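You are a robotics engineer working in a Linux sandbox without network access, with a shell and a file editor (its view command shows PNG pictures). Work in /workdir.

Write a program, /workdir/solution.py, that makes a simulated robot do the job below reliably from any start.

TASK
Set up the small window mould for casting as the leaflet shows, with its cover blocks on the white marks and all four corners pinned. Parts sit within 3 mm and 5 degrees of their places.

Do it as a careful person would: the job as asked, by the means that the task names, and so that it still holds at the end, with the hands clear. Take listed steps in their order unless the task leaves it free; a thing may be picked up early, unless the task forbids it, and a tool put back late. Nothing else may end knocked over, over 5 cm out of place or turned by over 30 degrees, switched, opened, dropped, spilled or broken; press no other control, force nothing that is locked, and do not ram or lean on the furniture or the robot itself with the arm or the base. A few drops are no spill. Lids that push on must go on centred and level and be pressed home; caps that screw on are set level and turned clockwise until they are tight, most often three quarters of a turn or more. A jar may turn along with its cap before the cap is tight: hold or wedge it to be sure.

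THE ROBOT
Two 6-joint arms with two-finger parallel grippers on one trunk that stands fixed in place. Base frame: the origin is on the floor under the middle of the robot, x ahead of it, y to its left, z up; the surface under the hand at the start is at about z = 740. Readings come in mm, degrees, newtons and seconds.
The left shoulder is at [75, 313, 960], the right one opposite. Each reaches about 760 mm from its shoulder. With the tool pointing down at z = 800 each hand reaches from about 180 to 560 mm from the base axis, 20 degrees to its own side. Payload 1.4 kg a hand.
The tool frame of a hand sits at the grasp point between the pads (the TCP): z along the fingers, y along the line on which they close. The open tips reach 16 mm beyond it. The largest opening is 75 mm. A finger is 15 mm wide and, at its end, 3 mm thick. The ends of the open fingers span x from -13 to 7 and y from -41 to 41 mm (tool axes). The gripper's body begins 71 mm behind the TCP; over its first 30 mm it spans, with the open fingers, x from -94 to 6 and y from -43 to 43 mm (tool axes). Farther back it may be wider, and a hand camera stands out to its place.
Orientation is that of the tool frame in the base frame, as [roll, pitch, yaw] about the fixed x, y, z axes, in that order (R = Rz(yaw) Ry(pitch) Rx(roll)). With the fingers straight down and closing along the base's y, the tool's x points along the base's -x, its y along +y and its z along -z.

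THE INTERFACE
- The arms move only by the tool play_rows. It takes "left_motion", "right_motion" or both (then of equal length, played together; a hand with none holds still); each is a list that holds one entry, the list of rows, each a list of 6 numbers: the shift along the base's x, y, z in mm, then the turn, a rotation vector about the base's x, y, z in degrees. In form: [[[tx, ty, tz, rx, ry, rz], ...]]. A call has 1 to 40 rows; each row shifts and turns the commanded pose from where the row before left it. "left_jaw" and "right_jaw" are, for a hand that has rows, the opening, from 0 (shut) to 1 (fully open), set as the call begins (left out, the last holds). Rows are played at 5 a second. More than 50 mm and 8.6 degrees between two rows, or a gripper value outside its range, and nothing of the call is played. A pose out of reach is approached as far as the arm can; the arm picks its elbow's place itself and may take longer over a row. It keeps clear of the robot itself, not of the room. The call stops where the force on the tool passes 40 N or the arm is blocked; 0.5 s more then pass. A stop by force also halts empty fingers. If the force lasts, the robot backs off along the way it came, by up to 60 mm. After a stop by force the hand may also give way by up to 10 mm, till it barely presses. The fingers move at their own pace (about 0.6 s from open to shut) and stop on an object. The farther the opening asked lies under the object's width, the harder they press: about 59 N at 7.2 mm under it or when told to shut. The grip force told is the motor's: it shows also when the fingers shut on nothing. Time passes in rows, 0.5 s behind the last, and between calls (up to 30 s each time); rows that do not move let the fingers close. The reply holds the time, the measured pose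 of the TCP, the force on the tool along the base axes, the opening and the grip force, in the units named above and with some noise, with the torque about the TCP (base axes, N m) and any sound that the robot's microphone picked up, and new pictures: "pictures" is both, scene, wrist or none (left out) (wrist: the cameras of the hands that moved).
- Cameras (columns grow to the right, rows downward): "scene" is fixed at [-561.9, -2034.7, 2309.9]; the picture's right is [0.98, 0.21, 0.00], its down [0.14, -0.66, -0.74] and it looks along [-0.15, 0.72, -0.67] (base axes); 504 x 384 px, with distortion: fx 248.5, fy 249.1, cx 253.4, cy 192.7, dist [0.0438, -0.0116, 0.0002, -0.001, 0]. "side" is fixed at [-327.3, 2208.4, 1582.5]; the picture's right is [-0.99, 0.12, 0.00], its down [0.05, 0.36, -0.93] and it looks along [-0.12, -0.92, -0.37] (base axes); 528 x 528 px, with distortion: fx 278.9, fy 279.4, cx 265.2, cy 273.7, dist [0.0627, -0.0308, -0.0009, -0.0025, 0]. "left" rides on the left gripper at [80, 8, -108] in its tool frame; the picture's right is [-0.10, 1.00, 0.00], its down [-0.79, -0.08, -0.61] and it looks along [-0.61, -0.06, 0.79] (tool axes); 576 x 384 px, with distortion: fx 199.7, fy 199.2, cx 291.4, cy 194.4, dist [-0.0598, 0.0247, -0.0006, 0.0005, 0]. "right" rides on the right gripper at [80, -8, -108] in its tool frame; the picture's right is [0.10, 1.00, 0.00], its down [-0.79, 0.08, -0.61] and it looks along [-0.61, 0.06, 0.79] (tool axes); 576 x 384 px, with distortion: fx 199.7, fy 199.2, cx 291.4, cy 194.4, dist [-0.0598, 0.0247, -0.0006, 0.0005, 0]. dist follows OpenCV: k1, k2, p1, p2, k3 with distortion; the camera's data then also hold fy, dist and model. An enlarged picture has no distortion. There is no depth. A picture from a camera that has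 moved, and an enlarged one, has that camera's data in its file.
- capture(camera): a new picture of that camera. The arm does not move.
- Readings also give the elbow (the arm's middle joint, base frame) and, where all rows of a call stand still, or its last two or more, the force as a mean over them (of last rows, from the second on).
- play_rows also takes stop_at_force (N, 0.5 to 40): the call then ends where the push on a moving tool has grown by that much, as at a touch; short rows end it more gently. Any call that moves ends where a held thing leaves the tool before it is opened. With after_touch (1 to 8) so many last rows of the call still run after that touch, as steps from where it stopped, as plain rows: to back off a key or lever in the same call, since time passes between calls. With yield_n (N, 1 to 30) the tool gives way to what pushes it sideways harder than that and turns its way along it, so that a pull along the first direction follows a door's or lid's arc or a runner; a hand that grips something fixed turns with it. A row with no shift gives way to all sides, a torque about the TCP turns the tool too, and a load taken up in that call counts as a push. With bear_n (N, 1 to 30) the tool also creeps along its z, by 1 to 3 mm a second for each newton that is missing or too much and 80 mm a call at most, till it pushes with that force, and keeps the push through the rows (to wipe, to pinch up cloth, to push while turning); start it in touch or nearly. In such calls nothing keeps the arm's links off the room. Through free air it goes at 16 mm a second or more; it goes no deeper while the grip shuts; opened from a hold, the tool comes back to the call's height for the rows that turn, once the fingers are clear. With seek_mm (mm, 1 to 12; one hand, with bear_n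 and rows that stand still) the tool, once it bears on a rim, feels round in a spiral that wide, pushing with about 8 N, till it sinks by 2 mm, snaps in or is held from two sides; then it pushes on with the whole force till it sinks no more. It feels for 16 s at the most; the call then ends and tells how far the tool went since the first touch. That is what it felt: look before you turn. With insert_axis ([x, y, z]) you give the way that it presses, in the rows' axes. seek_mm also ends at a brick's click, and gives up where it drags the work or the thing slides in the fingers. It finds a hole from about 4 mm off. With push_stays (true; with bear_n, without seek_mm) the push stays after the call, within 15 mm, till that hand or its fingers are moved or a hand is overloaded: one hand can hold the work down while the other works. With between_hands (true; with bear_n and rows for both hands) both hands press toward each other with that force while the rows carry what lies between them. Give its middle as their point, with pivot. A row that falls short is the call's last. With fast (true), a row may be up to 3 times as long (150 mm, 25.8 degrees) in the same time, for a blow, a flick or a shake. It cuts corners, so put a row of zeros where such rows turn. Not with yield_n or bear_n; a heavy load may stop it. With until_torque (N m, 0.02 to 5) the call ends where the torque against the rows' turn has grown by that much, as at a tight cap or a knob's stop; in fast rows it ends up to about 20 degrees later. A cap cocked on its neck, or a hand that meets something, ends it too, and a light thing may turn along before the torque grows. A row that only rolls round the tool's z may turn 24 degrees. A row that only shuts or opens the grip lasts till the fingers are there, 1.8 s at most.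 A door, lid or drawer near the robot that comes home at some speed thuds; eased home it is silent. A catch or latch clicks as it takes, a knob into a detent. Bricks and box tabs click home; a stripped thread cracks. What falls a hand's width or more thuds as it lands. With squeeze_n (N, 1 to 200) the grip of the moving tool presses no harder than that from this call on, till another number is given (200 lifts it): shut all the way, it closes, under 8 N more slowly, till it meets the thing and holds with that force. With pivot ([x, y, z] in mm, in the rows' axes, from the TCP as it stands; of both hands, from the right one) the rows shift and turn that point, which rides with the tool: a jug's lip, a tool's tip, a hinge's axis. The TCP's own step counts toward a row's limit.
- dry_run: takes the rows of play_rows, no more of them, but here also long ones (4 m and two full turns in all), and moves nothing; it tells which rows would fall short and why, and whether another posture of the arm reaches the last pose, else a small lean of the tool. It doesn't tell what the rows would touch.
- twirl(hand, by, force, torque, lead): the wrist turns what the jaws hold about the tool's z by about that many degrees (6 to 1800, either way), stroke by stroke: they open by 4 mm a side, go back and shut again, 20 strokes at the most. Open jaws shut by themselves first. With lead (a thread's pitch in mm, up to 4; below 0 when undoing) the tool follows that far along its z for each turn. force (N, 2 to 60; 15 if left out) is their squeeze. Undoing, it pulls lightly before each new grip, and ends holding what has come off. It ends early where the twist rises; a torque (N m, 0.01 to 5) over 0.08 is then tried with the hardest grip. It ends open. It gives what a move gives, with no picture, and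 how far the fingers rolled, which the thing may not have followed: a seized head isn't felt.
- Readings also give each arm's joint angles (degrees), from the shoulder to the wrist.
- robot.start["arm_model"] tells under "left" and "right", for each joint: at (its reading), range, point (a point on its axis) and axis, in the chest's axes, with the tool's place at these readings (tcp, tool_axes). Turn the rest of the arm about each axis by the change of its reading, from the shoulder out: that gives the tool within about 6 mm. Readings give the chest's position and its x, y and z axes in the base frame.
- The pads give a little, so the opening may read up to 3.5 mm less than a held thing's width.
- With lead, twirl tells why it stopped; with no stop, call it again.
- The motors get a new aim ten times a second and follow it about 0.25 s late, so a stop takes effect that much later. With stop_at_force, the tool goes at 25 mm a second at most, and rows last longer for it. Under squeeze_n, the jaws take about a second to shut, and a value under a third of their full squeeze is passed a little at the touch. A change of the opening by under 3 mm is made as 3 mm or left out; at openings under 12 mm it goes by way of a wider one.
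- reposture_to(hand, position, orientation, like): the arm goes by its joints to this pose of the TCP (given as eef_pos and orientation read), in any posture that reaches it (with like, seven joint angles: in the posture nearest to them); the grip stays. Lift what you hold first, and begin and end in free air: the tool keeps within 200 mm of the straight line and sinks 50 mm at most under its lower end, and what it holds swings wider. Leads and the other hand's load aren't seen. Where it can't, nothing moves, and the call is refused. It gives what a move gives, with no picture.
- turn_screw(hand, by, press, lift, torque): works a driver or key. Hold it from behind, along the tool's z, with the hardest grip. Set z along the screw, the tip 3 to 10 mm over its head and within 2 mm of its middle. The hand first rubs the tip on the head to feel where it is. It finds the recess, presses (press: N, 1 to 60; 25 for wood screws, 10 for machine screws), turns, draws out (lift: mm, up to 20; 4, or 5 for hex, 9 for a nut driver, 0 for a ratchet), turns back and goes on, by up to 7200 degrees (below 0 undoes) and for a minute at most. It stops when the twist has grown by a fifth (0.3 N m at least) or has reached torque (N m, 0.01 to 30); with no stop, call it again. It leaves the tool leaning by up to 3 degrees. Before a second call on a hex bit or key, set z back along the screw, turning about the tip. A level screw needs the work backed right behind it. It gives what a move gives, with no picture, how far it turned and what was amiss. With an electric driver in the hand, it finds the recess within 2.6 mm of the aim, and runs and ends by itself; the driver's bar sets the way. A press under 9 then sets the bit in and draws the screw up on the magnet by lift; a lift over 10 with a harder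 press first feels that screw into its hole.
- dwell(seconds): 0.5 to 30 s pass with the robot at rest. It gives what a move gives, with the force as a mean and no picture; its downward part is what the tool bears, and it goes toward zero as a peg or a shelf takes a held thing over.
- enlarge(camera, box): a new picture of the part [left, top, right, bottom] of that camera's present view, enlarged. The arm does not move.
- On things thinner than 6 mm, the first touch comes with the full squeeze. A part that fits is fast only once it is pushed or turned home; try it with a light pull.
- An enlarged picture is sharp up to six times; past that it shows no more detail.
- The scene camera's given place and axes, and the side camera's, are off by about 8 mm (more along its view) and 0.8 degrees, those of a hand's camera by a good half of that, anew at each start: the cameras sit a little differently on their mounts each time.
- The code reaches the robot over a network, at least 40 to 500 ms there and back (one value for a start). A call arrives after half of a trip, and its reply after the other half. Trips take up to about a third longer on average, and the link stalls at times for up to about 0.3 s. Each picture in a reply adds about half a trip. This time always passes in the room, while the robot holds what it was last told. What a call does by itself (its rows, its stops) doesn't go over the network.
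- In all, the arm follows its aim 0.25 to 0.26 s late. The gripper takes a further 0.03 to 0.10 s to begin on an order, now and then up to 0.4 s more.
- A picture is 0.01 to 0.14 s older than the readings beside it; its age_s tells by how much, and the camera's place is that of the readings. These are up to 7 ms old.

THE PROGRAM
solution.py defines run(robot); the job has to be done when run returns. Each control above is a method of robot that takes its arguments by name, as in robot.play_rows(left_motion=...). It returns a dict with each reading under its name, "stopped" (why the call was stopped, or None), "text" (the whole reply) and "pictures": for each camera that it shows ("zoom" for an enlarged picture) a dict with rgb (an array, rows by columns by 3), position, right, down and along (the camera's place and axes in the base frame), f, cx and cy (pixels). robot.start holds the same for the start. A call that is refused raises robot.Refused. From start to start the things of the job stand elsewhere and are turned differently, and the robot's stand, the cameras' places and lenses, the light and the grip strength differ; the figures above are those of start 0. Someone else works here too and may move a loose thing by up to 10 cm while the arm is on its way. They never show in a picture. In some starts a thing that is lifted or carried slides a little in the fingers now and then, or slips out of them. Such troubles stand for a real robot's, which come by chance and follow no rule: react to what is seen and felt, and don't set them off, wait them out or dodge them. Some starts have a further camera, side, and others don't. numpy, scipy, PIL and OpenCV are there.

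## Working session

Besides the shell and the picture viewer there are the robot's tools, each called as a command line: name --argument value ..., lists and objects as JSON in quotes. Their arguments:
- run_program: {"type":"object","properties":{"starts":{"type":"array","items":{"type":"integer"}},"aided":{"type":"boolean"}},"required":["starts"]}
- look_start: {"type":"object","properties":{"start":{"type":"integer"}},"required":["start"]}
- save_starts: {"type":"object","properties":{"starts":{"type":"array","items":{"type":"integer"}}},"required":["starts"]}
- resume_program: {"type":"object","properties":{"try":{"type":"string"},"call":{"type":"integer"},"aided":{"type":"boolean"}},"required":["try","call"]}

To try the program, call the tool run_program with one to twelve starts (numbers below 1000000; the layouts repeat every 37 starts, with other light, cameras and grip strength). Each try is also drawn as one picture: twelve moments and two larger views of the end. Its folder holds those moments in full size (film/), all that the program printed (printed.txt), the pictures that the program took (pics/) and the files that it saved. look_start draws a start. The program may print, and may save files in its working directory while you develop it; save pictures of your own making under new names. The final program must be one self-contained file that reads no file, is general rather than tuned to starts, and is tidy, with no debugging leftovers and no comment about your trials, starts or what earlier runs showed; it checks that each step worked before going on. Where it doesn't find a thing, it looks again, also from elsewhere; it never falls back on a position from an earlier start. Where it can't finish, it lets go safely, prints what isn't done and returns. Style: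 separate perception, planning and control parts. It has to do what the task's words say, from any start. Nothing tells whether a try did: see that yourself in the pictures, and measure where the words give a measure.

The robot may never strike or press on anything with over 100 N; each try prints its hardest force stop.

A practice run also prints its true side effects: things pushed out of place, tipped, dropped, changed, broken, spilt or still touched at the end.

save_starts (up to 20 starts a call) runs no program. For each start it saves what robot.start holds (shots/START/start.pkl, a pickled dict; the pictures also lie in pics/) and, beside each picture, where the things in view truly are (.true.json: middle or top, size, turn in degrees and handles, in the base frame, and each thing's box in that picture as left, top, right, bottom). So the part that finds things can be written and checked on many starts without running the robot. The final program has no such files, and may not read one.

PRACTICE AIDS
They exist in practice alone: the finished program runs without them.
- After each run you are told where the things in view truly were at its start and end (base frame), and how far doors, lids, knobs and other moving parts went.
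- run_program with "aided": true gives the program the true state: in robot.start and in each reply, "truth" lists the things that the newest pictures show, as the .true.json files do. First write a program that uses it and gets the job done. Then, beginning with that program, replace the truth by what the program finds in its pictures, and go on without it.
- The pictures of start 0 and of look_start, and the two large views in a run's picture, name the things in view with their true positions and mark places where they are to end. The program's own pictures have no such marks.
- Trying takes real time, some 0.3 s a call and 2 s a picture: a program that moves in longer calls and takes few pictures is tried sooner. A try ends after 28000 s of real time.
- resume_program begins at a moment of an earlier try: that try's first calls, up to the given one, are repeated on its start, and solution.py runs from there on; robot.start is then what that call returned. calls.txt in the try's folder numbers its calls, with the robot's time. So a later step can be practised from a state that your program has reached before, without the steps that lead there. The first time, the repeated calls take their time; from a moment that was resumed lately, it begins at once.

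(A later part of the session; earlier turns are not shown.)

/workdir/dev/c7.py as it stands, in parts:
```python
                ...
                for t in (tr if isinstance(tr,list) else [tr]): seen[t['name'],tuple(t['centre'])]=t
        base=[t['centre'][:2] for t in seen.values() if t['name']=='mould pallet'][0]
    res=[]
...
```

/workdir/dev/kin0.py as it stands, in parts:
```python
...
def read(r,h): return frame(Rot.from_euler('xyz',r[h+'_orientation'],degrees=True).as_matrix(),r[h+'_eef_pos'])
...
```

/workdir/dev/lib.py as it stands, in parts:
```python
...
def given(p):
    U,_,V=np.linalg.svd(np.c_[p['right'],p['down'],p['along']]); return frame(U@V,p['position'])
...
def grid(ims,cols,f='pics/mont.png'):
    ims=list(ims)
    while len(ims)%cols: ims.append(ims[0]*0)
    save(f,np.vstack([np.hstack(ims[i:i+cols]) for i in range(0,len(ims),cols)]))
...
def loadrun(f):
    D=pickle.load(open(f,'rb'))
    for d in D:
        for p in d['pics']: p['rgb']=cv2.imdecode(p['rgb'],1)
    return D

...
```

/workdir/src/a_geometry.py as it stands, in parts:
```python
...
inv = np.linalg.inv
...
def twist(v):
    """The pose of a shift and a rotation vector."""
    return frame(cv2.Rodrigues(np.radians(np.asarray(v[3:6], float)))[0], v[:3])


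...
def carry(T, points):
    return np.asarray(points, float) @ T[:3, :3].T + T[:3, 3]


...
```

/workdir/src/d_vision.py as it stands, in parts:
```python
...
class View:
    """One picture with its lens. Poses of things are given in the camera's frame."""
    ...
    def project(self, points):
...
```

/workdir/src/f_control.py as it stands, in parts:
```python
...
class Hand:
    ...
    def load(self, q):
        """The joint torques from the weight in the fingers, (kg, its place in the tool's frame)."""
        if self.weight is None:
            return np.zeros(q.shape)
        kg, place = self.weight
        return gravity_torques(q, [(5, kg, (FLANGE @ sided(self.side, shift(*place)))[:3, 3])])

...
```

```bash
cd /workdir; export OMP_NUM_THREADS=1; sed -i "s/base=\[t\['centre'\]\[:2\] for t in seen.values() if t\['name'\]=='mould pallet'\]\[0\]/base={0:(330,150),1:(430,0),3:(430,0),5:(380,100),8:(380,0),10:(380,100),12:(330,-50),15:(430,100),16:(480,100),20:(330,150),30:(330,100),34:(430,50)}[s]/" dev/c7.py; python dev/c7.py
```

```text
0 (330, 150) [] frame [[613.0, 76.0]] pins 4 blocks 4 n 23
1 (430, 0) [] frame [[695.0, -17.0]] pins 4 blocks 4 n 22
2 [280.0, 100.0] [[270.0, 107.0], [332.0, 98.0]] frame [[591.0, 191.0]] pins 1 blocks 4 n 16
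3 (430, 0) [] frame [[692.0, 44.0]] pins 2 blocks 4 n 17
4 [430.0, 100.0] [[435.0, 91.0], [442.0, 93.0]] frame [[704.0, 59.0]] pins 1 blocks 4 n 16
5 (380, 100) [] frame [[638.0, 94.0]] pins 2 blocks 4 n 18
6 [330.0, 0.0] [[331.0, 2.0]] frame [[571.0, -35.0]] pins 1 blocks 4 n 16
7 [330.0, 100.0] [[324.0, 113.0]] frame [[594.0, -9.0]] pins 1 blocks 4 n 16
8 (380, 0) [] frame [[641.0, -25.0]] pins 4 blocks 4 n 22
9 [380.0, 0.0] [[390.0, 20.0], [372.0, -2.0]] frame [[654.0, 12.0]] pins 1 blocks 4 n 16
10 (380, 100) [] frame [[637.0, 8.0]] pins 4 blocks 4 n 19
11 [380.0, 100.0] [[398.0, 90.0], [384.0, 89.0]] frame [[635.0, 100.0]] pins 1 blocks 4 n 16
12 (330, -50) [] frame [[613.0, -92.0]] pins 4 blocks 4 n 22
13 [380.0, 50.0] [[374.0, 57.0], [340.0, 68.0]] frame [[618.0, 5.0]] pins 1 blocks 4 n 16
14 [330.0, 0.0] [[364.0, 5.0], [328.0, 12.0]] frame [[605.0, -29.0]] pins 1 blocks 4 n 16
15 (430, 100) [] frame [[703.0, 76.0]] pins 2 blocks 4 n 18
16 (480, 100) [] frame [[745.0, 32.0]] pins 2 blocks 4 n 19
17 [380.0, 100.0] [[397.0, 95.0]] frame [[635.0, 100.0]] pins 1 blocks 4 n 16
18 [330.0, 50.0] [[314.0, 58.0]] frame [[584.0, 22.0]] pins 1 blocks 4 n 16
19 [430.0, 100.0] [[407.0, 84.0], [408.0, 109.0]] frame [[685.0, 100.0]] pins 1 blocks 4 n 16
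20 (330, 150) [] frame [[603.0, 163.0]] pins 3 blocks 4 n 18
21 [330.0, 150.0] [[344.0, 139.0], [366.0, 136.0]] frame [[601.0, 133.0]] pins 1 blocks 4 n 16
22 [280.0, -50.0] [[299.0, -52.0]] frame [[590.0, -159.0]] pins 1 blocks 4 n 16
23 [330.0, 150.0] [[332.0, 124.0], [297.0, 144.0]] frame [[585.0, 150.0]] pins 1 blocks 4 n 16
24 [380.0, 100.0] [[374.0, 97.0], [385.0, 86.0]] frame [[623.0, 93.0]] pins 1 blocks 4 n 16
25 [380.0, 100.0] [[398.0, 82.0]] frame [[641.0, 84.0]] pins 1 blocks 4 n 16
26 [280.0, 0.0] [[299.0, 4.0], [303.0, -11.0]] frame [[576.0, 13.0]] pins 1 blocks 4 n 16
27 [380.0, 50.0] [[383.0, 59.0]] frame [[632.0, 48.0]] pins 1 blocks 4 n 16
28 [430.0, 0.0] [[417.0, 16.0]] frame [[653.0, -16.0]] pins 1 blocks 4 n 16
29 [430.0, 0.0] [[438.0, -2.0], [428.0, 4.0]] frame [[708.0, -17.0]] pins 1 blocks 4 n 16
30 (330, 100) [] frame [[586.0, 95.0]] pins 3 blocks 4 n 21
31 [330.0, 100.0] [[320.0, 106.0], [357.0, 98.0]] frame [[583.0, 118.0]] pins 1 blocks 4 n 16
32 None [] frame [[710.0, 9.0]] pins 1 blocks 4 n 16
33 [330.0, 100.0] [[320.0, 68.0], [351.0, 89.0]] frame [[592.0, 88.0]] pins 1 blocks 4 n 16
34 (430, 50) [] frame [[685.0, 50.0]] pins 4 blocks 4 n 19
35 [330.0, -50.0] [[307.0, -35.0], [344.0, -40.0]] frame [[600.0, -42.0]] pins 1 blocks 4 n 16
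36 [330.0, 100.0] [[346.0, 89.0], [335.0, 121.0]] frame [[585.0, 100.0]] pins 1 blocks 4 n 16
```

```bash
cd /workdir; export OMP_NUM_THREADS=1; cat > dev/c8.py <<'E'
import sys; sys.path.insert(0,'dev')
from lib import *
M=pickle.load(open('dev/m0.pkl','rb'))
D=[d for d in loadrun('runs/011_start0/data.pkl') if d['tag']=='own']
from kin0 import read
seat=inv(read(D[0]['r'],'left'))@given(D[0]['pics'][0])@twist(M['left'][0][24:])
ims=[]
for d in (D[0],D[2]):
    p=d['pics'][1]; v=View(p); T=inv(given(p))@given(d['pics'][0])@inv(seat); w=d['r']['left_opening']/2
    im=cv2.resize(np.clip(v.image**.6*9.2,0,255).astype(np.uint8),None,fx=1.6,fy=1.6,interpolation=cv2.INTER_CUBIC)
    def dot(P,c):
        u=(v.project(carry(T,P))+.5)*1.6-.5; cv2.circle(im,tuple(np.rint(u).astype(int)),2,c,-1)
    for s in (1,-1):
        for z in (16,6,-6,-16,-26,-36,-46,-56,-66):
            for t in (0,5,10,20,30): 
                if t<=5+(16-z)*.45: dot((6,s*(w+t),z),(255,0,0) if t else (255,255,0))
        for x,z in((-7,16),(-20,-.7),(-31,-13),(-89,-46)): dot((x,s*w,z),(0,255,0))
    ims.append(im)
grid(ims,2)
E
python dev/c8.py
```

```text
(no output)
```

View /workdir/pics/mont.png

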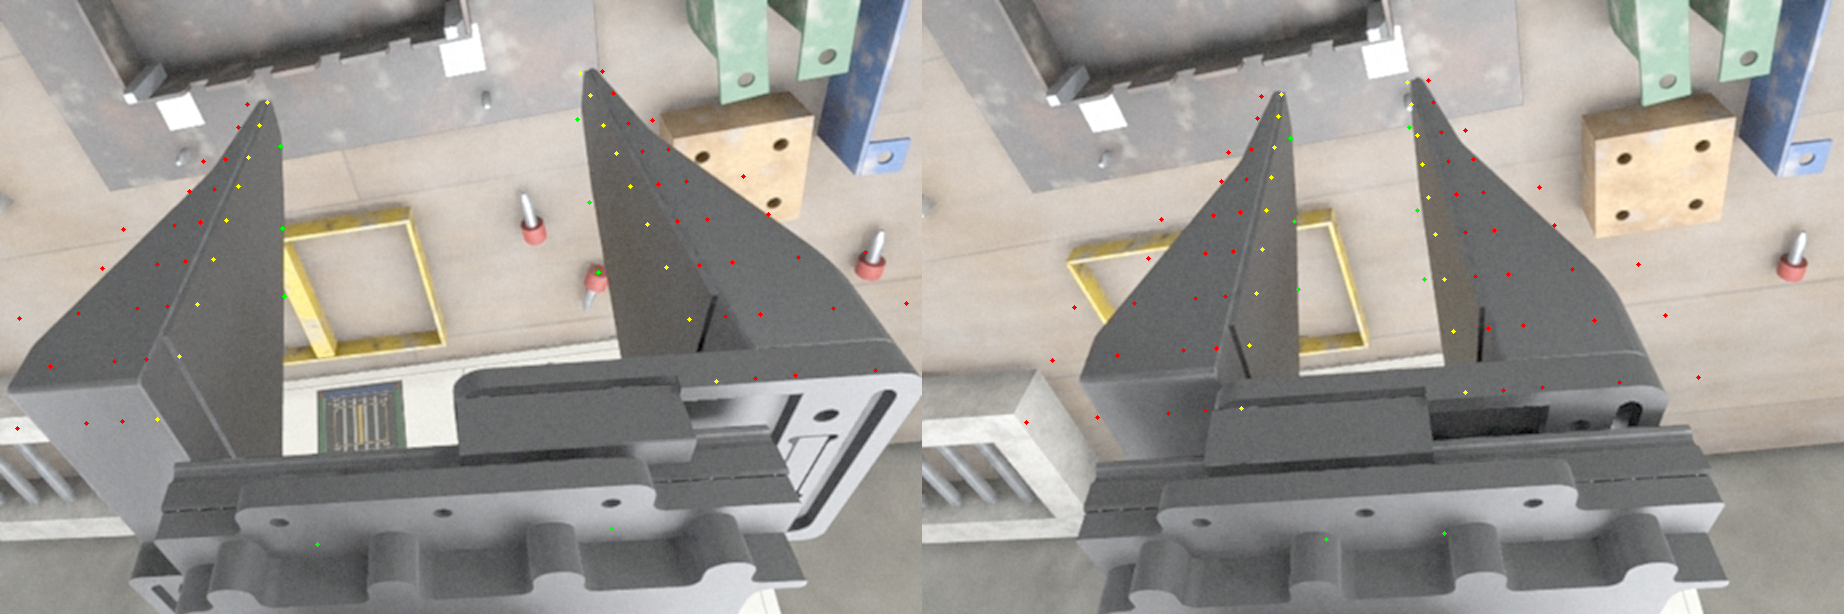

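```bash
cd /workdir; ls; ls src dev; wc -l src/*.py; cat src/a_geometry.py src/b_shape.py
```

```text
dev
pics
runs
shots
solution.py
src
start0
dev:
a1.py
a2.py
a3.py
a4.py
a5.py
a6.py
a7.py
a8.py
a9.py
b1.py
b2.py
b3.py
b4.py
b5.py
b6.py
basefit.pkl
c1.py
c2.py
c3.py
c4.py
c5.py
c6.py
c7.py
c8.py
e1.py
e10.py
e11.py
e12.py
e13.py
e2.py
e3.py
e4.py
e5.py
e6.py
e7.py
e8.py
e9.py
ex_base.py
kin0.py
layouts.pkl
layouts.py
lib.py
m0.pkl
mk0.py
mont.py
survey_base.pkl
util.py
views0.pkl

src:
a_geometry.py
b_shape.py
d_vision.py
e_arm.py
f_control.py
   87 src/a_geometry.py
  109 src/b_shape.py
  167 src/d_vision.py
  154 src/e_arm.py
  102 src/f_control.py
  619 total
"""Sets up the small window mould: cover blocks, rods, grille bars, core frame, walls, pins.

Parts: geometry and part models, perception, the arm's model, control, planning, the job.
Units are mm and degrees; poses are 4x4 matrices.
"""
import itertools

import cv2
import numpy as np
from scipy import ndimage
from scipy.optimize import least_squares
from scipy.spatial import ConvexHull
from scipy.spatial.transform import Rotation

inv = np.linalg.inv
norm = np.linalg.norm


# ============================================================================ geometry

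def rot(axis, deg):
    c, s = np.cos(np.radians(deg)), np.sin(np.radians(deg))
    if axis == 'x':
        return np.array([[1, 0, 0], [0, c, -s], [0, s, c]])
    if axis == 'y':
        return np.array([[c, 0, s], [0, 1, 0], [-s, 0, c]])
    return np.array([[c, -s, 0], [s, c, 0], [0, 0, 1]])


def frame(R=None, p=(0, 0, 0)):
    T = np.eye(4)
    if R is not None:
        T[:3, :3] = R
    T[:3, 3] = p
    return T


def shift(x=0.0, y=0.0, z=0.0):
    return frame(p=(x, y, z))


def flat(x, y, z, yaw=0.0):
    return frame(rot('z', yaw), (x, y, z))


def rotvec(R):
    return np.degrees(Rotation.from_matrix(R).as_rotvec())


def twist(v):
    """The pose of a shift and a rotation vector."""
    return frame(cv2.Rodrigues(np.radians(np.asarray(v[3:6], float)))[0], v[:3])


def untwist(T):
    return np.concatenate([T[..., :3, 3], rotvec(T[..., :3, :3])], -1)


def step(A, B):
    """Shift and turn, along and about the base axes, that lead from pose A to pose B."""
    return np.r_[B[:3, 3] - A[:3, 3], rotvec(B[:3, :3] @ A[:3, :3].T)]


def stepped(A, v):
    return frame(twist(v)[:3, :3] @ A[:3, :3], A[:3, 3] + v[:3])


def carry(T, points):
    return np.asarray(points, float) @ T[:3, :3].T + T[:3, 3]


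def yaw_of(T):
    return np.degrees(np.arctan2(T[1, 0], T[0, 0]))


def lean_of(T):
    return np.degrees(np.arccos(np.clip(T[2, 2], -1, 1)))


def wrap(deg, period=360.0):
    return (deg + period / 2) % period - period / 2


def unit(v):
    return v / np.maximum(norm(v, axis=-1, keepdims=True), 1e-9)


# ============================================================================ part models

def box(x0, x1, y0, y1, z0, z1):
    return np.array(list(itertools.product((x0, x1), (y0, y1), (z0, z1))), float)


def ring(x, y, z, radius, sides=24):
    a = np.arange(sides) * 2 * np.pi / sides
    return np.c_[x + radius * np.cos(a), y + radius * np.sin(a), np.full(sides, float(z))]


def lathe(x, y, profile):
    """An upright round body from (z, radius) pairs."""
    return np.vstack([ring(x, y, z, radius) for z, radius in profile])


def prism(profile, x0, x1):
    """A (y, z) profile drawn out along x."""
    return np.array([(x, y, z) for x in (x0, x1) for y, z in profile], float)


class Shape:
    """A rigid thing: convex solids, outlines drawn on them and upright bores, with points along all edges.

    A bore is (index of its solid, x, y, lower z, upper z, radius).
    """

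    def __init__(self, solids, outlines=(), bores=(), spacing=1.0):
        self.bores = bores
        outlines = list(outlines) + [ring(x, y, z, radius) for _, x, y, *ends, radius in bores for z in ends]
        self.corners = np.vstack(list(solids) + list(outlines))
        self.solids, self.planes, self.balls = list(solids), [], []
        edges, first = [], 0
        for corners in solids:
            edges += self._add_solid(corners, first)
            first += len(corners)
        for line in outlines:
            for i in range(len(line)):
                edges.append((first + i, first + (i + 1) % len(line), np.zeros(3), np.zeros(3), False))
            first += len(line)
        self._sample(edges, spacing)

    def _add_solid(self, corners, first):
        hull = ConvexHull(corners)
        self.planes.append(hull.equations[np.unique(hull.equations.round(4), axis=0, return_index=True)[1]])
        middle = (corners.min(0) + corners.max(0)) / 2
        self.balls.append((middle, norm(corners - middle, axis=1).max()))
        edges = []
        for f, (triangle, neighbours) in enumerate(zip(hull.simplices, hull.neighbors)):
            for k, g in enumerate(neighbours):
                n1, n2 = hull.equations[f, :3], hull.equations[g, :3]
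                if f < g and n1 @ n2 < 0.9995:
                    i, j = np.delete(triangle, k)
                    edges.append((first + i, first + j, n1, n2, n1 @ n2 > 0.93))
        return edges

    def _sample(self, edges, spacing):
        rows = []
        for i, j, n1, n2, smooth in edges:
            length = norm(self.corners[j] - self.corners[i])
            count = max(1, int(round(length / spacing)))
            rows += [(i, j, (k + 0.5) / count, length / count, smooth, *n1, *n2) for k in range(count)]
        rows = np.array(rows, float)
        a, b = self.corners[rows[:, 0].astype(int)], self.corners[rows[:, 1].astype(int)]
        points, tangents = a + rows[:, 2:3] * (b - a), unit(b - a)
        drawn = norm(rows[:, 5:8], axis=1) < 0.5
        keep = drawn | self._is_crease(points, tangents, rows[:, 5:8], rows[:, 4] > 0)
        self.ends, self.fraction = rows[keep, :2].astype(int), rows[keep, 2]
        self.points, self.tangents, self.drawn = points[keep], tangents[keep], drawn[keep]
        self.length, self.smooth = rows[keep, 3], rows[keep, 4] > 0
        self.face1, self.face2 = rows[keep, 5:8], rows[keep, 8:11]
        self.lot = np.arange(keep.sum()) * 0.6180339887 % 1

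    def _is_crease(self, points, tangents, normals, smooth):
        """False where an edge of one solid lies buried, or flush with the face of another."""
        across = np.cross(tangents, normals)
        filled = sum(self.contains(points + 0.15 * (np.cos(a) * normals + np.sin(a) * across)).astype(int)
                     for a in (np.arange(24) + 0.5) * np.pi / 12)
        return np.where(smooth, filled <= 12, (filled != 12) & (filled < 23))

    def contains(self, points, margin=0.0):
        return self.distance(points) < margin

    def distance(self, points):
        """About how far the points lie outside."""
        return np.min([(points @ planes[:, :3].T + planes[:, 3]).max(1) for planes in self.planes], axis=0)

    def hides(self, eye, points, margin=-0.05):
        """Which points this shape, grown by the margin, hides from the eye (all in its frame)."""
        rays = points - eye
        reach = norm(rays, axis=1)
        hidden = np.zeros(len(points), bool)
        for solid, (planes, (middle, radius)) in enumerate(zip(self.planes, self.balls)):
            along = np.clip(rays @ (middle - eye) / reach ** 2, 0, 1)
            near = ~hidden & (norm(eye + along[:, None] * rays - middle, axis=1) < radius + 2 * max(margin, 0))
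            for _, x, y, *ends, bore in (b for b in self.bores if b[0] == solid):
                cuts = [eye[:2] + rays[:, :2] * (z - eye[2]) / np.minimum(rays[:, 2:], -1e-6) for z in ends]
                near &= np.maximum(*(norm(cut - (x, y), axis=1) for cut in cuts)) > bore - margin
            if not near.any():
                continue
            start = planes[:, :3] @ eye + planes[:, 3] - margin
            slope = rays[near] @ planes[:, :3].T
            cut = -start / np.where(np.abs(slope) < 1e-9, 1e-9, slope)
            enter = np.where(slope <= -1e-9, cut, 0).max(1)
            leave = np.where(slope > -1e-9, cut, 1).min(1)
            hidden[near] = np.maximum(enter, 0) < np.minimum(leave, 1 - 0.3 / reach[near])
        return hidden
```

```bash
cd /workdir; cat src/d_vision.py src/e_arm.py
```

```text
# ============================================================================ perception: pictures and edges

class View:
    """One picture with its lens. Poses of things are given in the camera's frame."""

    def __init__(self, picture):
        self.rgb = np.ascontiguousarray(picture['rgb'])
        self.image = self.rgb.astype(np.float32)
        self.height, self.width = self.rgb.shape[:2]
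        self.focal = np.array([picture['f'], picture.get('fy') or picture['f']], float)
        self.centre = np.array([picture['cx'], picture['cy']], float)
        dist = picture.get('dist')
        self.dist = np.zeros(5) if dist is None else np.asarray(dist, float)

    def project(self, points):
        z = np.maximum(points[..., 2], 1e-3)
        x, y = np.clip(points[..., 0] / z, -3, 3), np.clip(points[..., 1] / z, -3, 3)
        k1, k2, p1, p2, k3 = self.dist
        r2 = x * x + y * y
        s = 1 + r2 * (k1 + r2 * (k2 + r2 * k3))
        u = x * s + 2 * p1 * x * y + p2 * (r2 + 2 * x * x)
        v = y * s + p1 * (r2 + 2 * y * y) + 2 * p2 * x * y
        return np.stack([u, v], -1) * self.focal + self.centre

    def rays(self, pixels):
        raw = (np.asarray(pixels, float).reshape(-1, 1, 2) - self.centre) / self.focal
        xy = cv2.undistortPointsIter(raw, np.eye(3), self.dist, None, None, (3, 30, 1e-8))[:, 0]
        return unit(np.c_[xy, np.ones(len(xy))])

    def shows(self, points, border=3):
        u = self.project(points)
        return ((points[..., 2] > 15) & (u[..., 0] > border) & (u[..., 0] < self.width - 1 - border)
                & (u[..., 1] > border) & (u[..., 1] < self.height - 1 - border))

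    def colours(self, pixels):
        pixels = np.asarray(pixels, np.float32)
        grid = pixels.reshape(-1, pixels.shape[-2], 2) if pixels.ndim > 2 else pixels[None]
        found = cv2.remap(self.image, grid[..., 0], grid[..., 1], cv2.INTER_LINEAR, borderMode=cv2.BORDER_REPLICATE)
        return found.reshape(pixels.shape[:-1] + (3,))


class Sight:
    """A shape as one view should show it.

    pose(x) is the shape's pose in the camera's frame for the unknowns x; blockers are
    (shape, pose in the camera's frame, margin) of whatever may hide it.
    """

    def __init__(self, view, shape, pose, blockers=(), only=None, gap=3.0):
        self.view, self.shape, self.pose, self.blockers, self.only, self.gap = view, shape, pose, blockers, only, gap

    def choose(self, x):
        """Picks the edge points that are in sight, a few pixels apart."""
        shape, view, T = self.shape, self.view, self.pose(x)
        eye = inv(T)[:3, 3]
        to_eye = eye - shape.points
        front1, front2 = (to_eye * shape.face1).sum(1) > 0, (to_eye * shape.face2).sum(1) > 0
        keep = shape.drawn | np.where(shape.smooth, front1 != front2, front1 | front2)
        if self.only is not None:
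            keep &= self.only(shape.points)
        index = np.flatnonzero(keep)
        points = carry(T, shape.points[index])
        along = view.project(points + 0.1 * shape.tangents[index] @ T[:3, :3].T) - view.project(points)
        keep = view.shows(points) & (shape.lot[index] < 10 * norm(along, axis=1) * shape.length[index] / self.gap)
        keep[keep] = ~shape.hides(eye, shape.points[index[keep]])
        for other, place, margin in self.blockers:
            back = inv(place)
            keep[keep] = ~other.hides(back[:3, 3], carry(back, points[keep]), margin)
        self.index, self.along = index[keep], unit(along[keep])
        self.normal = self.along[:, ::-1] * (1, -1)
        self.pixels = view.project(points[keep])
        return len(self.index)

    def offsets(self, x):
        """How far the chosen points move across their edges, in pixels, with the unknowns x."""
        moved = self.view.project(carry(self.pose(x), self.shape.points[self.index]))
        return ((moved - self.pixels) * self.normal).sum(1)

    def scan(self, reach):
        """Sharp edges within reach pixels to either side of each point: strength and exact offset."""
        s = np.arange(-reach - 3, reach + 4, dtype=float)
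        line = self.pixels[:, None] + s[None, :, None] * self.normal[:, None]
        profile = sum(self.view.colours(line + k * self.along[:, None]) for k in (-2, -1, 0, 1, 2)) / 5
        slope = norm(profile[:, 2:] - profile[:, :-2], axis=2) / 2
        left, middle, right = slope[:, 1:-3], slope[:, 2:-2], slope[:, 3:-1]
        sharp = middle - 0.7 * np.minimum(slope[:, :-4], slope[:, 4:]) - 0.8
        inside = ((line[:, 3:-3] > 1) & (line[:, 3:-3] < (self.view.width - 2, self.view.height - 2))).all(2)
        peak = (middle > left) & (middle >= right) & (sharp > 0) & inside
        strength = np.where(peak, sharp ** 2 / (sharp ** 2 + 9), 0)
        exact = s[3:-3] + 0.5 * (left - right) / np.minimum(left - 2 * middle + right, -1e-6)
        return strength, np.where(peak, exact, 1e3)


class Fit:
    """The unknowns that lay the shapes' edges on the pictures' edges, under a Gaussian prior."""

    EDGE_NOISE = 0.9

    def __init__(self, sights, spread, start=None, search=True, max_reach=40):
        spread = np.asarray(spread, float)
        self.root = np.diag(spread) if spread.ndim == 1 else np.linalg.cholesky(spread)
        self.sights, self.count, self.support = sights, 0, 0.0
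        self.origin = np.zeros(len(self.root)) if start is None else np.asarray(start, float)
        self.z, self.data = np.zeros(len(self.root)), np.zeros((len(self.root),) * 2)
        if search and self._linearise():
            self._search(max_reach)
        for width in (1.6, 1.0, 0.7):
            if self._linearise():
                self._refine(width)
        self.x = self.origin + self.root @ self.z
        self.cov = self.root @ inv(self.data + np.eye(len(self.z))) @ self.root.T
        self.sigma = np.sqrt(np.diag(self.cov))

    def _linearise(self):
        x = self.origin + self.root @ self.z
        self.seen = [sight for sight in self.sights if sight.choose(x)]
        if self.seen:
            self.jacobian = np.vstack([np.stack([sight.offsets(x + 0.01 * column) / 0.01 for column in self.root.T], 1)
                                       for sight in self.seen])
        return bool(self.seen)

    def _scan(self, reach):
        found = [sight.scan(reach) for sight in self.seen]
        return np.vstack([f[0] for f in found]), np.vstack([f[1] for f in found])

    def _search(self, max_reach):
        """Annealed random search over the prior, on the edge profiles."""
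        spread = np.percentile(norm(self.jacobian, axis=1), 85)
        reach = int(np.clip(3 * spread + 2, 4, max_reach))
        strength = self._scan(reach)[0]
        rng = np.random.default_rng(0)
        rows = rng.permutation(len(strength))[:500]
        strength, J = strength[rows], self.jacobian[rows]
        metric = J.T @ J / len(J)
        best, radius = np.zeros((1, len(self.z))), 3 * spread + 1
        blur = max(spread / 3, 0.9)
        while True:
            taps = np.arange(-int(3 * blur), int(3 * blur) + 1)
            near = ndimage.grey_dilation(np.log(strength + 1e-3), structure=-0.5 * (taps[None] / blur) ** 2)
            table = np.pad(np.exp(near), ((0, 0), (1, 1))).astype(np.float32)
            scatter = np.linalg.cholesky(inv(np.eye(len(self.z)) + metric / radius ** 2))
            trials = best[rng.integers(len(best), size=2500)] + rng.normal(size=(2500, len(self.z))) @ scatter.T
            trials = np.vstack([best, trials])
            column = np.clip(np.rint(trials @ J.T).astype(int) + reach + 1, 0, 2 * reach + 2)
            score = table[np.arange(len(J)), column].mean(1) - 0.002 * (trials ** 2).sum(1)
            best = trials[np.argsort(-score)[:40]]
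            if radius < 0.5:
                break
            radius, blur = min(radius / 2, blur), max(blur / 1.7, 0.9)
        self.z = best[0]

    def _refine(self, width):
        strength, exact = self._scan(4)
        J, rows, moved = self.jacobian, np.arange(len(exact)), np.zeros(len(self.z))
        for _ in range(6):
            miss = exact - (J @ moved)[:, None]
            weight = strength * np.exp(-0.5 * (miss / width) ** 2)
            pick = weight.argmax(1)
            weight, miss = weight[rows, pick], np.clip(miss[rows, pick], -9, 9)
            self.data = J.T @ (J * weight[:, None]) / self.EDGE_NOISE ** 2
            pull = J.T @ (weight * miss) / self.EDGE_NOISE ** 2 - self.z - moved
            moved = moved + np.linalg.solve(self.data + np.eye(len(moved)), pull)
        self.z = self.z + moved
        self.weight, self.found = weight, exact[rows, pick]
        self.count, self.support = len(weight), float(np.mean(weight > 0.3))


# ============================================================================ the arm's model

LINKS = (((60, -300, 960), 2), ((20, 0, 0), 1), ((0, 0, 264), 1), ((-60, 0, 245), 1), ((0, 0, 74), 0), ((0, 0, 0), 1))
FLANGE = frame(rot('x', -90), (44, 166.3, 0))
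LIMITS = np.array([(-145, 170), (-85, 115), (21, 172), (-86, 86), (4, 176), (-116, 116)], float)
LINK_MASSES = ((1, 1.47, (0, 0, 132)), (2, 1.0, (-55, 0, 122)), (3, 0.47, (-20, 0, 55)), (4, 0.4, (0, 0, 0)),
               (5, 0.9, (4, 76, 0)))
MIRROR = np.outer([1, -1, 1, 1], [1, -1, 1, 1])
SIDES = ('left', 'right')


def link_frames(q):
    """The frames of the right arm's six links for joint angles q (any leading dimensions)."""
    cos, sin = np.cos(np.radians(q)), np.sin(np.radians(q))
    T, frames = np.eye(4), []
    for j, (place, axis) in enumerate(LINKS):
        A = np.tile(frame(p=place), q.shape[:-1] + (1, 1))
        a, b = (axis + 1) % 3, (axis + 2) % 3
        A[..., a, a], A[..., b, b], A[..., b, a], A[..., a, b] = cos[..., j], cos[..., j], sin[..., j], -sin[..., j]
        T = T @ A
        frames.append(T)
    return frames


def sided(side, T):
    """The left arm is the mirror image of the right one."""
    return T * MIRROR if side == 'left' else T


def forward(side, q):
    return sided(side, link_frames(q)[-1] @ FLANGE)


def backward(side, T):
    """Joint angles, elbow up, for tool poses; NaN where the arm is too short."""
    T = sided(side, T)
    wrist = T[..., :3, 3] - 44 * T[..., :3, 0] - 166.3 * T[..., :3, 2] - LINKS[0][0]
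    q1 = np.arctan2(wrist[..., 1], wrist[..., 0])
    (xx, xy, xz), (zx, zy, zz) = ((np.cos(q1) * v[..., 0] + np.sin(q1) * v[..., 1],
                                   np.cos(q1) * v[..., 1] - np.sin(q1) * v[..., 0], v[..., 2])
                                  for v in (T[..., 0], T[..., 2]))
    q5 = np.arccos(np.clip(zy, -1, 1))
    pitch = np.arctan2(zx, zz) % (2 * np.pi)
    q6 = np.arctan2(np.sin(q5) * xy - np.cos(q5) * (np.sin(pitch) * xx + np.cos(pitch) * xz),
                    np.cos(pitch) * xx - np.sin(pitch) * xz)
    out = np.hypot(wrist[..., 0], wrist[..., 1]) - 20 - 74 * np.sin(pitch)
    up = wrist[..., 2] - 74 * np.cos(pitch)
    upper, fore = 264, np.hypot(60, 245)
    bend = (out ** 2 + up ** 2 - upper ** 2 - fore ** 2) / (2 * upper * fore)
    bend = np.where(np.abs(bend) < 1, np.arccos(np.clip(bend, -1, 1)), np.nan)
    q2 = np.arctan2(out, up) - np.arctan2(fore * np.sin(bend), upper + fore * np.cos(bend))
    q3 = bend + np.arctan2(60, 245)
    return np.degrees(np.stack([q1, q2, q3, pitch - q2 - q3, q5, q6], -1))


def slack(q):
    """How many degrees the joints are from their nearest limit; very negative if out of reach."""
    return np.nan_to_num(np.minimum(q - LIMITS[:, 0], LIMITS[:, 1] - q), nan=-99).min(-1)


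def gravity_torques(q, masses):
    """N m on each joint from masses given as (link, kg, place on that link)."""
    frames = link_frames(q)
    torques = np.zeros(q.shape)
    for link, mass, place in masses:
        centre = frames[link][..., :3, :] @ np.r_[place, 1.0]
        for j in range(1, link + 1):
            arm, axis = centre - frames[j][..., :3, 3], frames[j][..., :3, LINKS[j][1]]
            torques[..., j] += 0.00981 * mass * (axis[..., 1] * arm[..., 0] - axis[..., 0] * arm[..., 1])
    return torques


class ArmModel:
    """Where an arm's tool and camera truly are in the mould's frame, learnt from pictures of the mould.

    The unknowns: the shoulder's place, each joint's zero, flex under torque and gain, the camera's seat.
    """

    SPREAD = np.r_[30, 30, 8, 1, 1, 5, 0.3, 1.5, 1.5, 4, 3, 7, 0.01, 0.08, 0.12, 0.5, 1, 1,
                   0.2, 0.5, 0.5, 0.5, 0.5, 0.3, 4, 4, 4, 0.5, 0.5, 0.5]
    PLAY = np.array([0.08, 0.05, 0.05, 0.1, 0.15, 0.15])
    MID_ANGLES, MID_TORQUES = np.array([0, 40, 80, 50, 90, 0]), np.array([0, 9, 6, 0.3, 0, 0])

    def __init__(self, side, camera_seat):
        self.side, self.nominal_seat = side, camera_seat
        self.shoulder = sided(side, frame(p=LINKS[0][0]))
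        self.robot_place = np.eye(4)
        self.x, self.cov = np.zeros(len(self.SPREAD)), np.diag(self.SPREAD ** 2)
        self.sightings = []
        self.seat_mean, self.seat_root = np.zeros(6), np.diag(1 / self.SPREAD[24:])

    def _stand(self, x):
        return self.robot_place @ self.shoulder @ twist(x[:6]) @ inv(self.shoulder)

    def _bend(self, q, x, load):
        torques = gravity_torques(q, LINK_MASSES) + load - self.MID_TORQUES
        return x[6:12] + x[12:18] * torques + x[18:24] * (q - self.MID_ANGLES) / 50

    @property
    def stand(self):
        """The robot's base frame in the mould's frame."""
        return self._stand(self.x)

    @property
    def seat(self):
        """The camera's pose in the tool's frame."""
        return self.nominal_seat @ twist(self.x[24:])

    def tool(self, q, load=0.0, x=None):
        x = self.x if x is None else x
        return self._stand(x) @ forward(self.side, q + self._bend(q, x, load))

    def camera(self, q, load=0.0, x=None):
        x = self.x if x is None else x
        return self.tool(q, load, x) @ self.nominal_seat @ twist(x[24:])

    def joints(self, T, load=0.0):
        """The joint readings at which the tool truly has pose T."""
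        true = backward(self.side, inv(self.stand) @ T)
        return true - self._bend(true - self._bend(true, self.x, load), self.x, load)

    def _slopes(self, q, load):
        back = inv(self.camera(q, load))
        return np.stack([untwist(back @ self.camera(q, load, self.x + 0.01 * d)) / 0.01 for d in np.eye(len(self.x))], -1)

    def _play(self, q):
        back = inv(self.camera(q))
        J = untwist(back @ self.camera(q + np.diag(self.PLAY)))
        return J.T @ J + np.diag([0.2, 0.2, 0.2, 0.04, 0.04, 0.04]) ** 2

    def camera_spread(self, q):
        """Covariance of the camera's pose, as a twist in its own frame."""
        J = self._slopes(q, 0.0)
        return J @ self.cov @ J.T + self._play(q)

    def learn(self, q, load, camera, cov):
        """Takes in a camera pose that was measured against the mould."""
        root = inv(np.linalg.cholesky(cov + self._play(q)))
        self.sightings.append((q, load + np.zeros(6), camera, root))
        self.refit()

    def refit(self):
        qs, loads, cameras, roots = (np.array(column) for column in zip(*self.sightings))
        for _ in range(4 if len(qs) < 6 else 2):
            miss = (roots @ untwist(inv(self.camera(qs, loads)) @ cameras)[..., None])[..., 0]
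            weight = np.ones(len(qs)) if len(qs) < 6 else 1 / np.sqrt(1 + np.minimum((miss ** 2).sum(1), 400) / 20)
            J = (weight[:, None, None] * (roots @ self._slopes(qs, loads))).reshape(-1, len(self.x))
            prior = np.diag(1 / self.SPREAD)
            prior[24:, 24:] = self.seat_root
            self.cov = inv(J.T @ J + prior.T @ prior)
            pull = prior.T @ prior @ (np.r_[np.zeros(24), self.seat_mean] - self.x)
            self.x = self.x + self.cov @ (J.T @ (weight[:, None] * miss).ravel() + pull)
```

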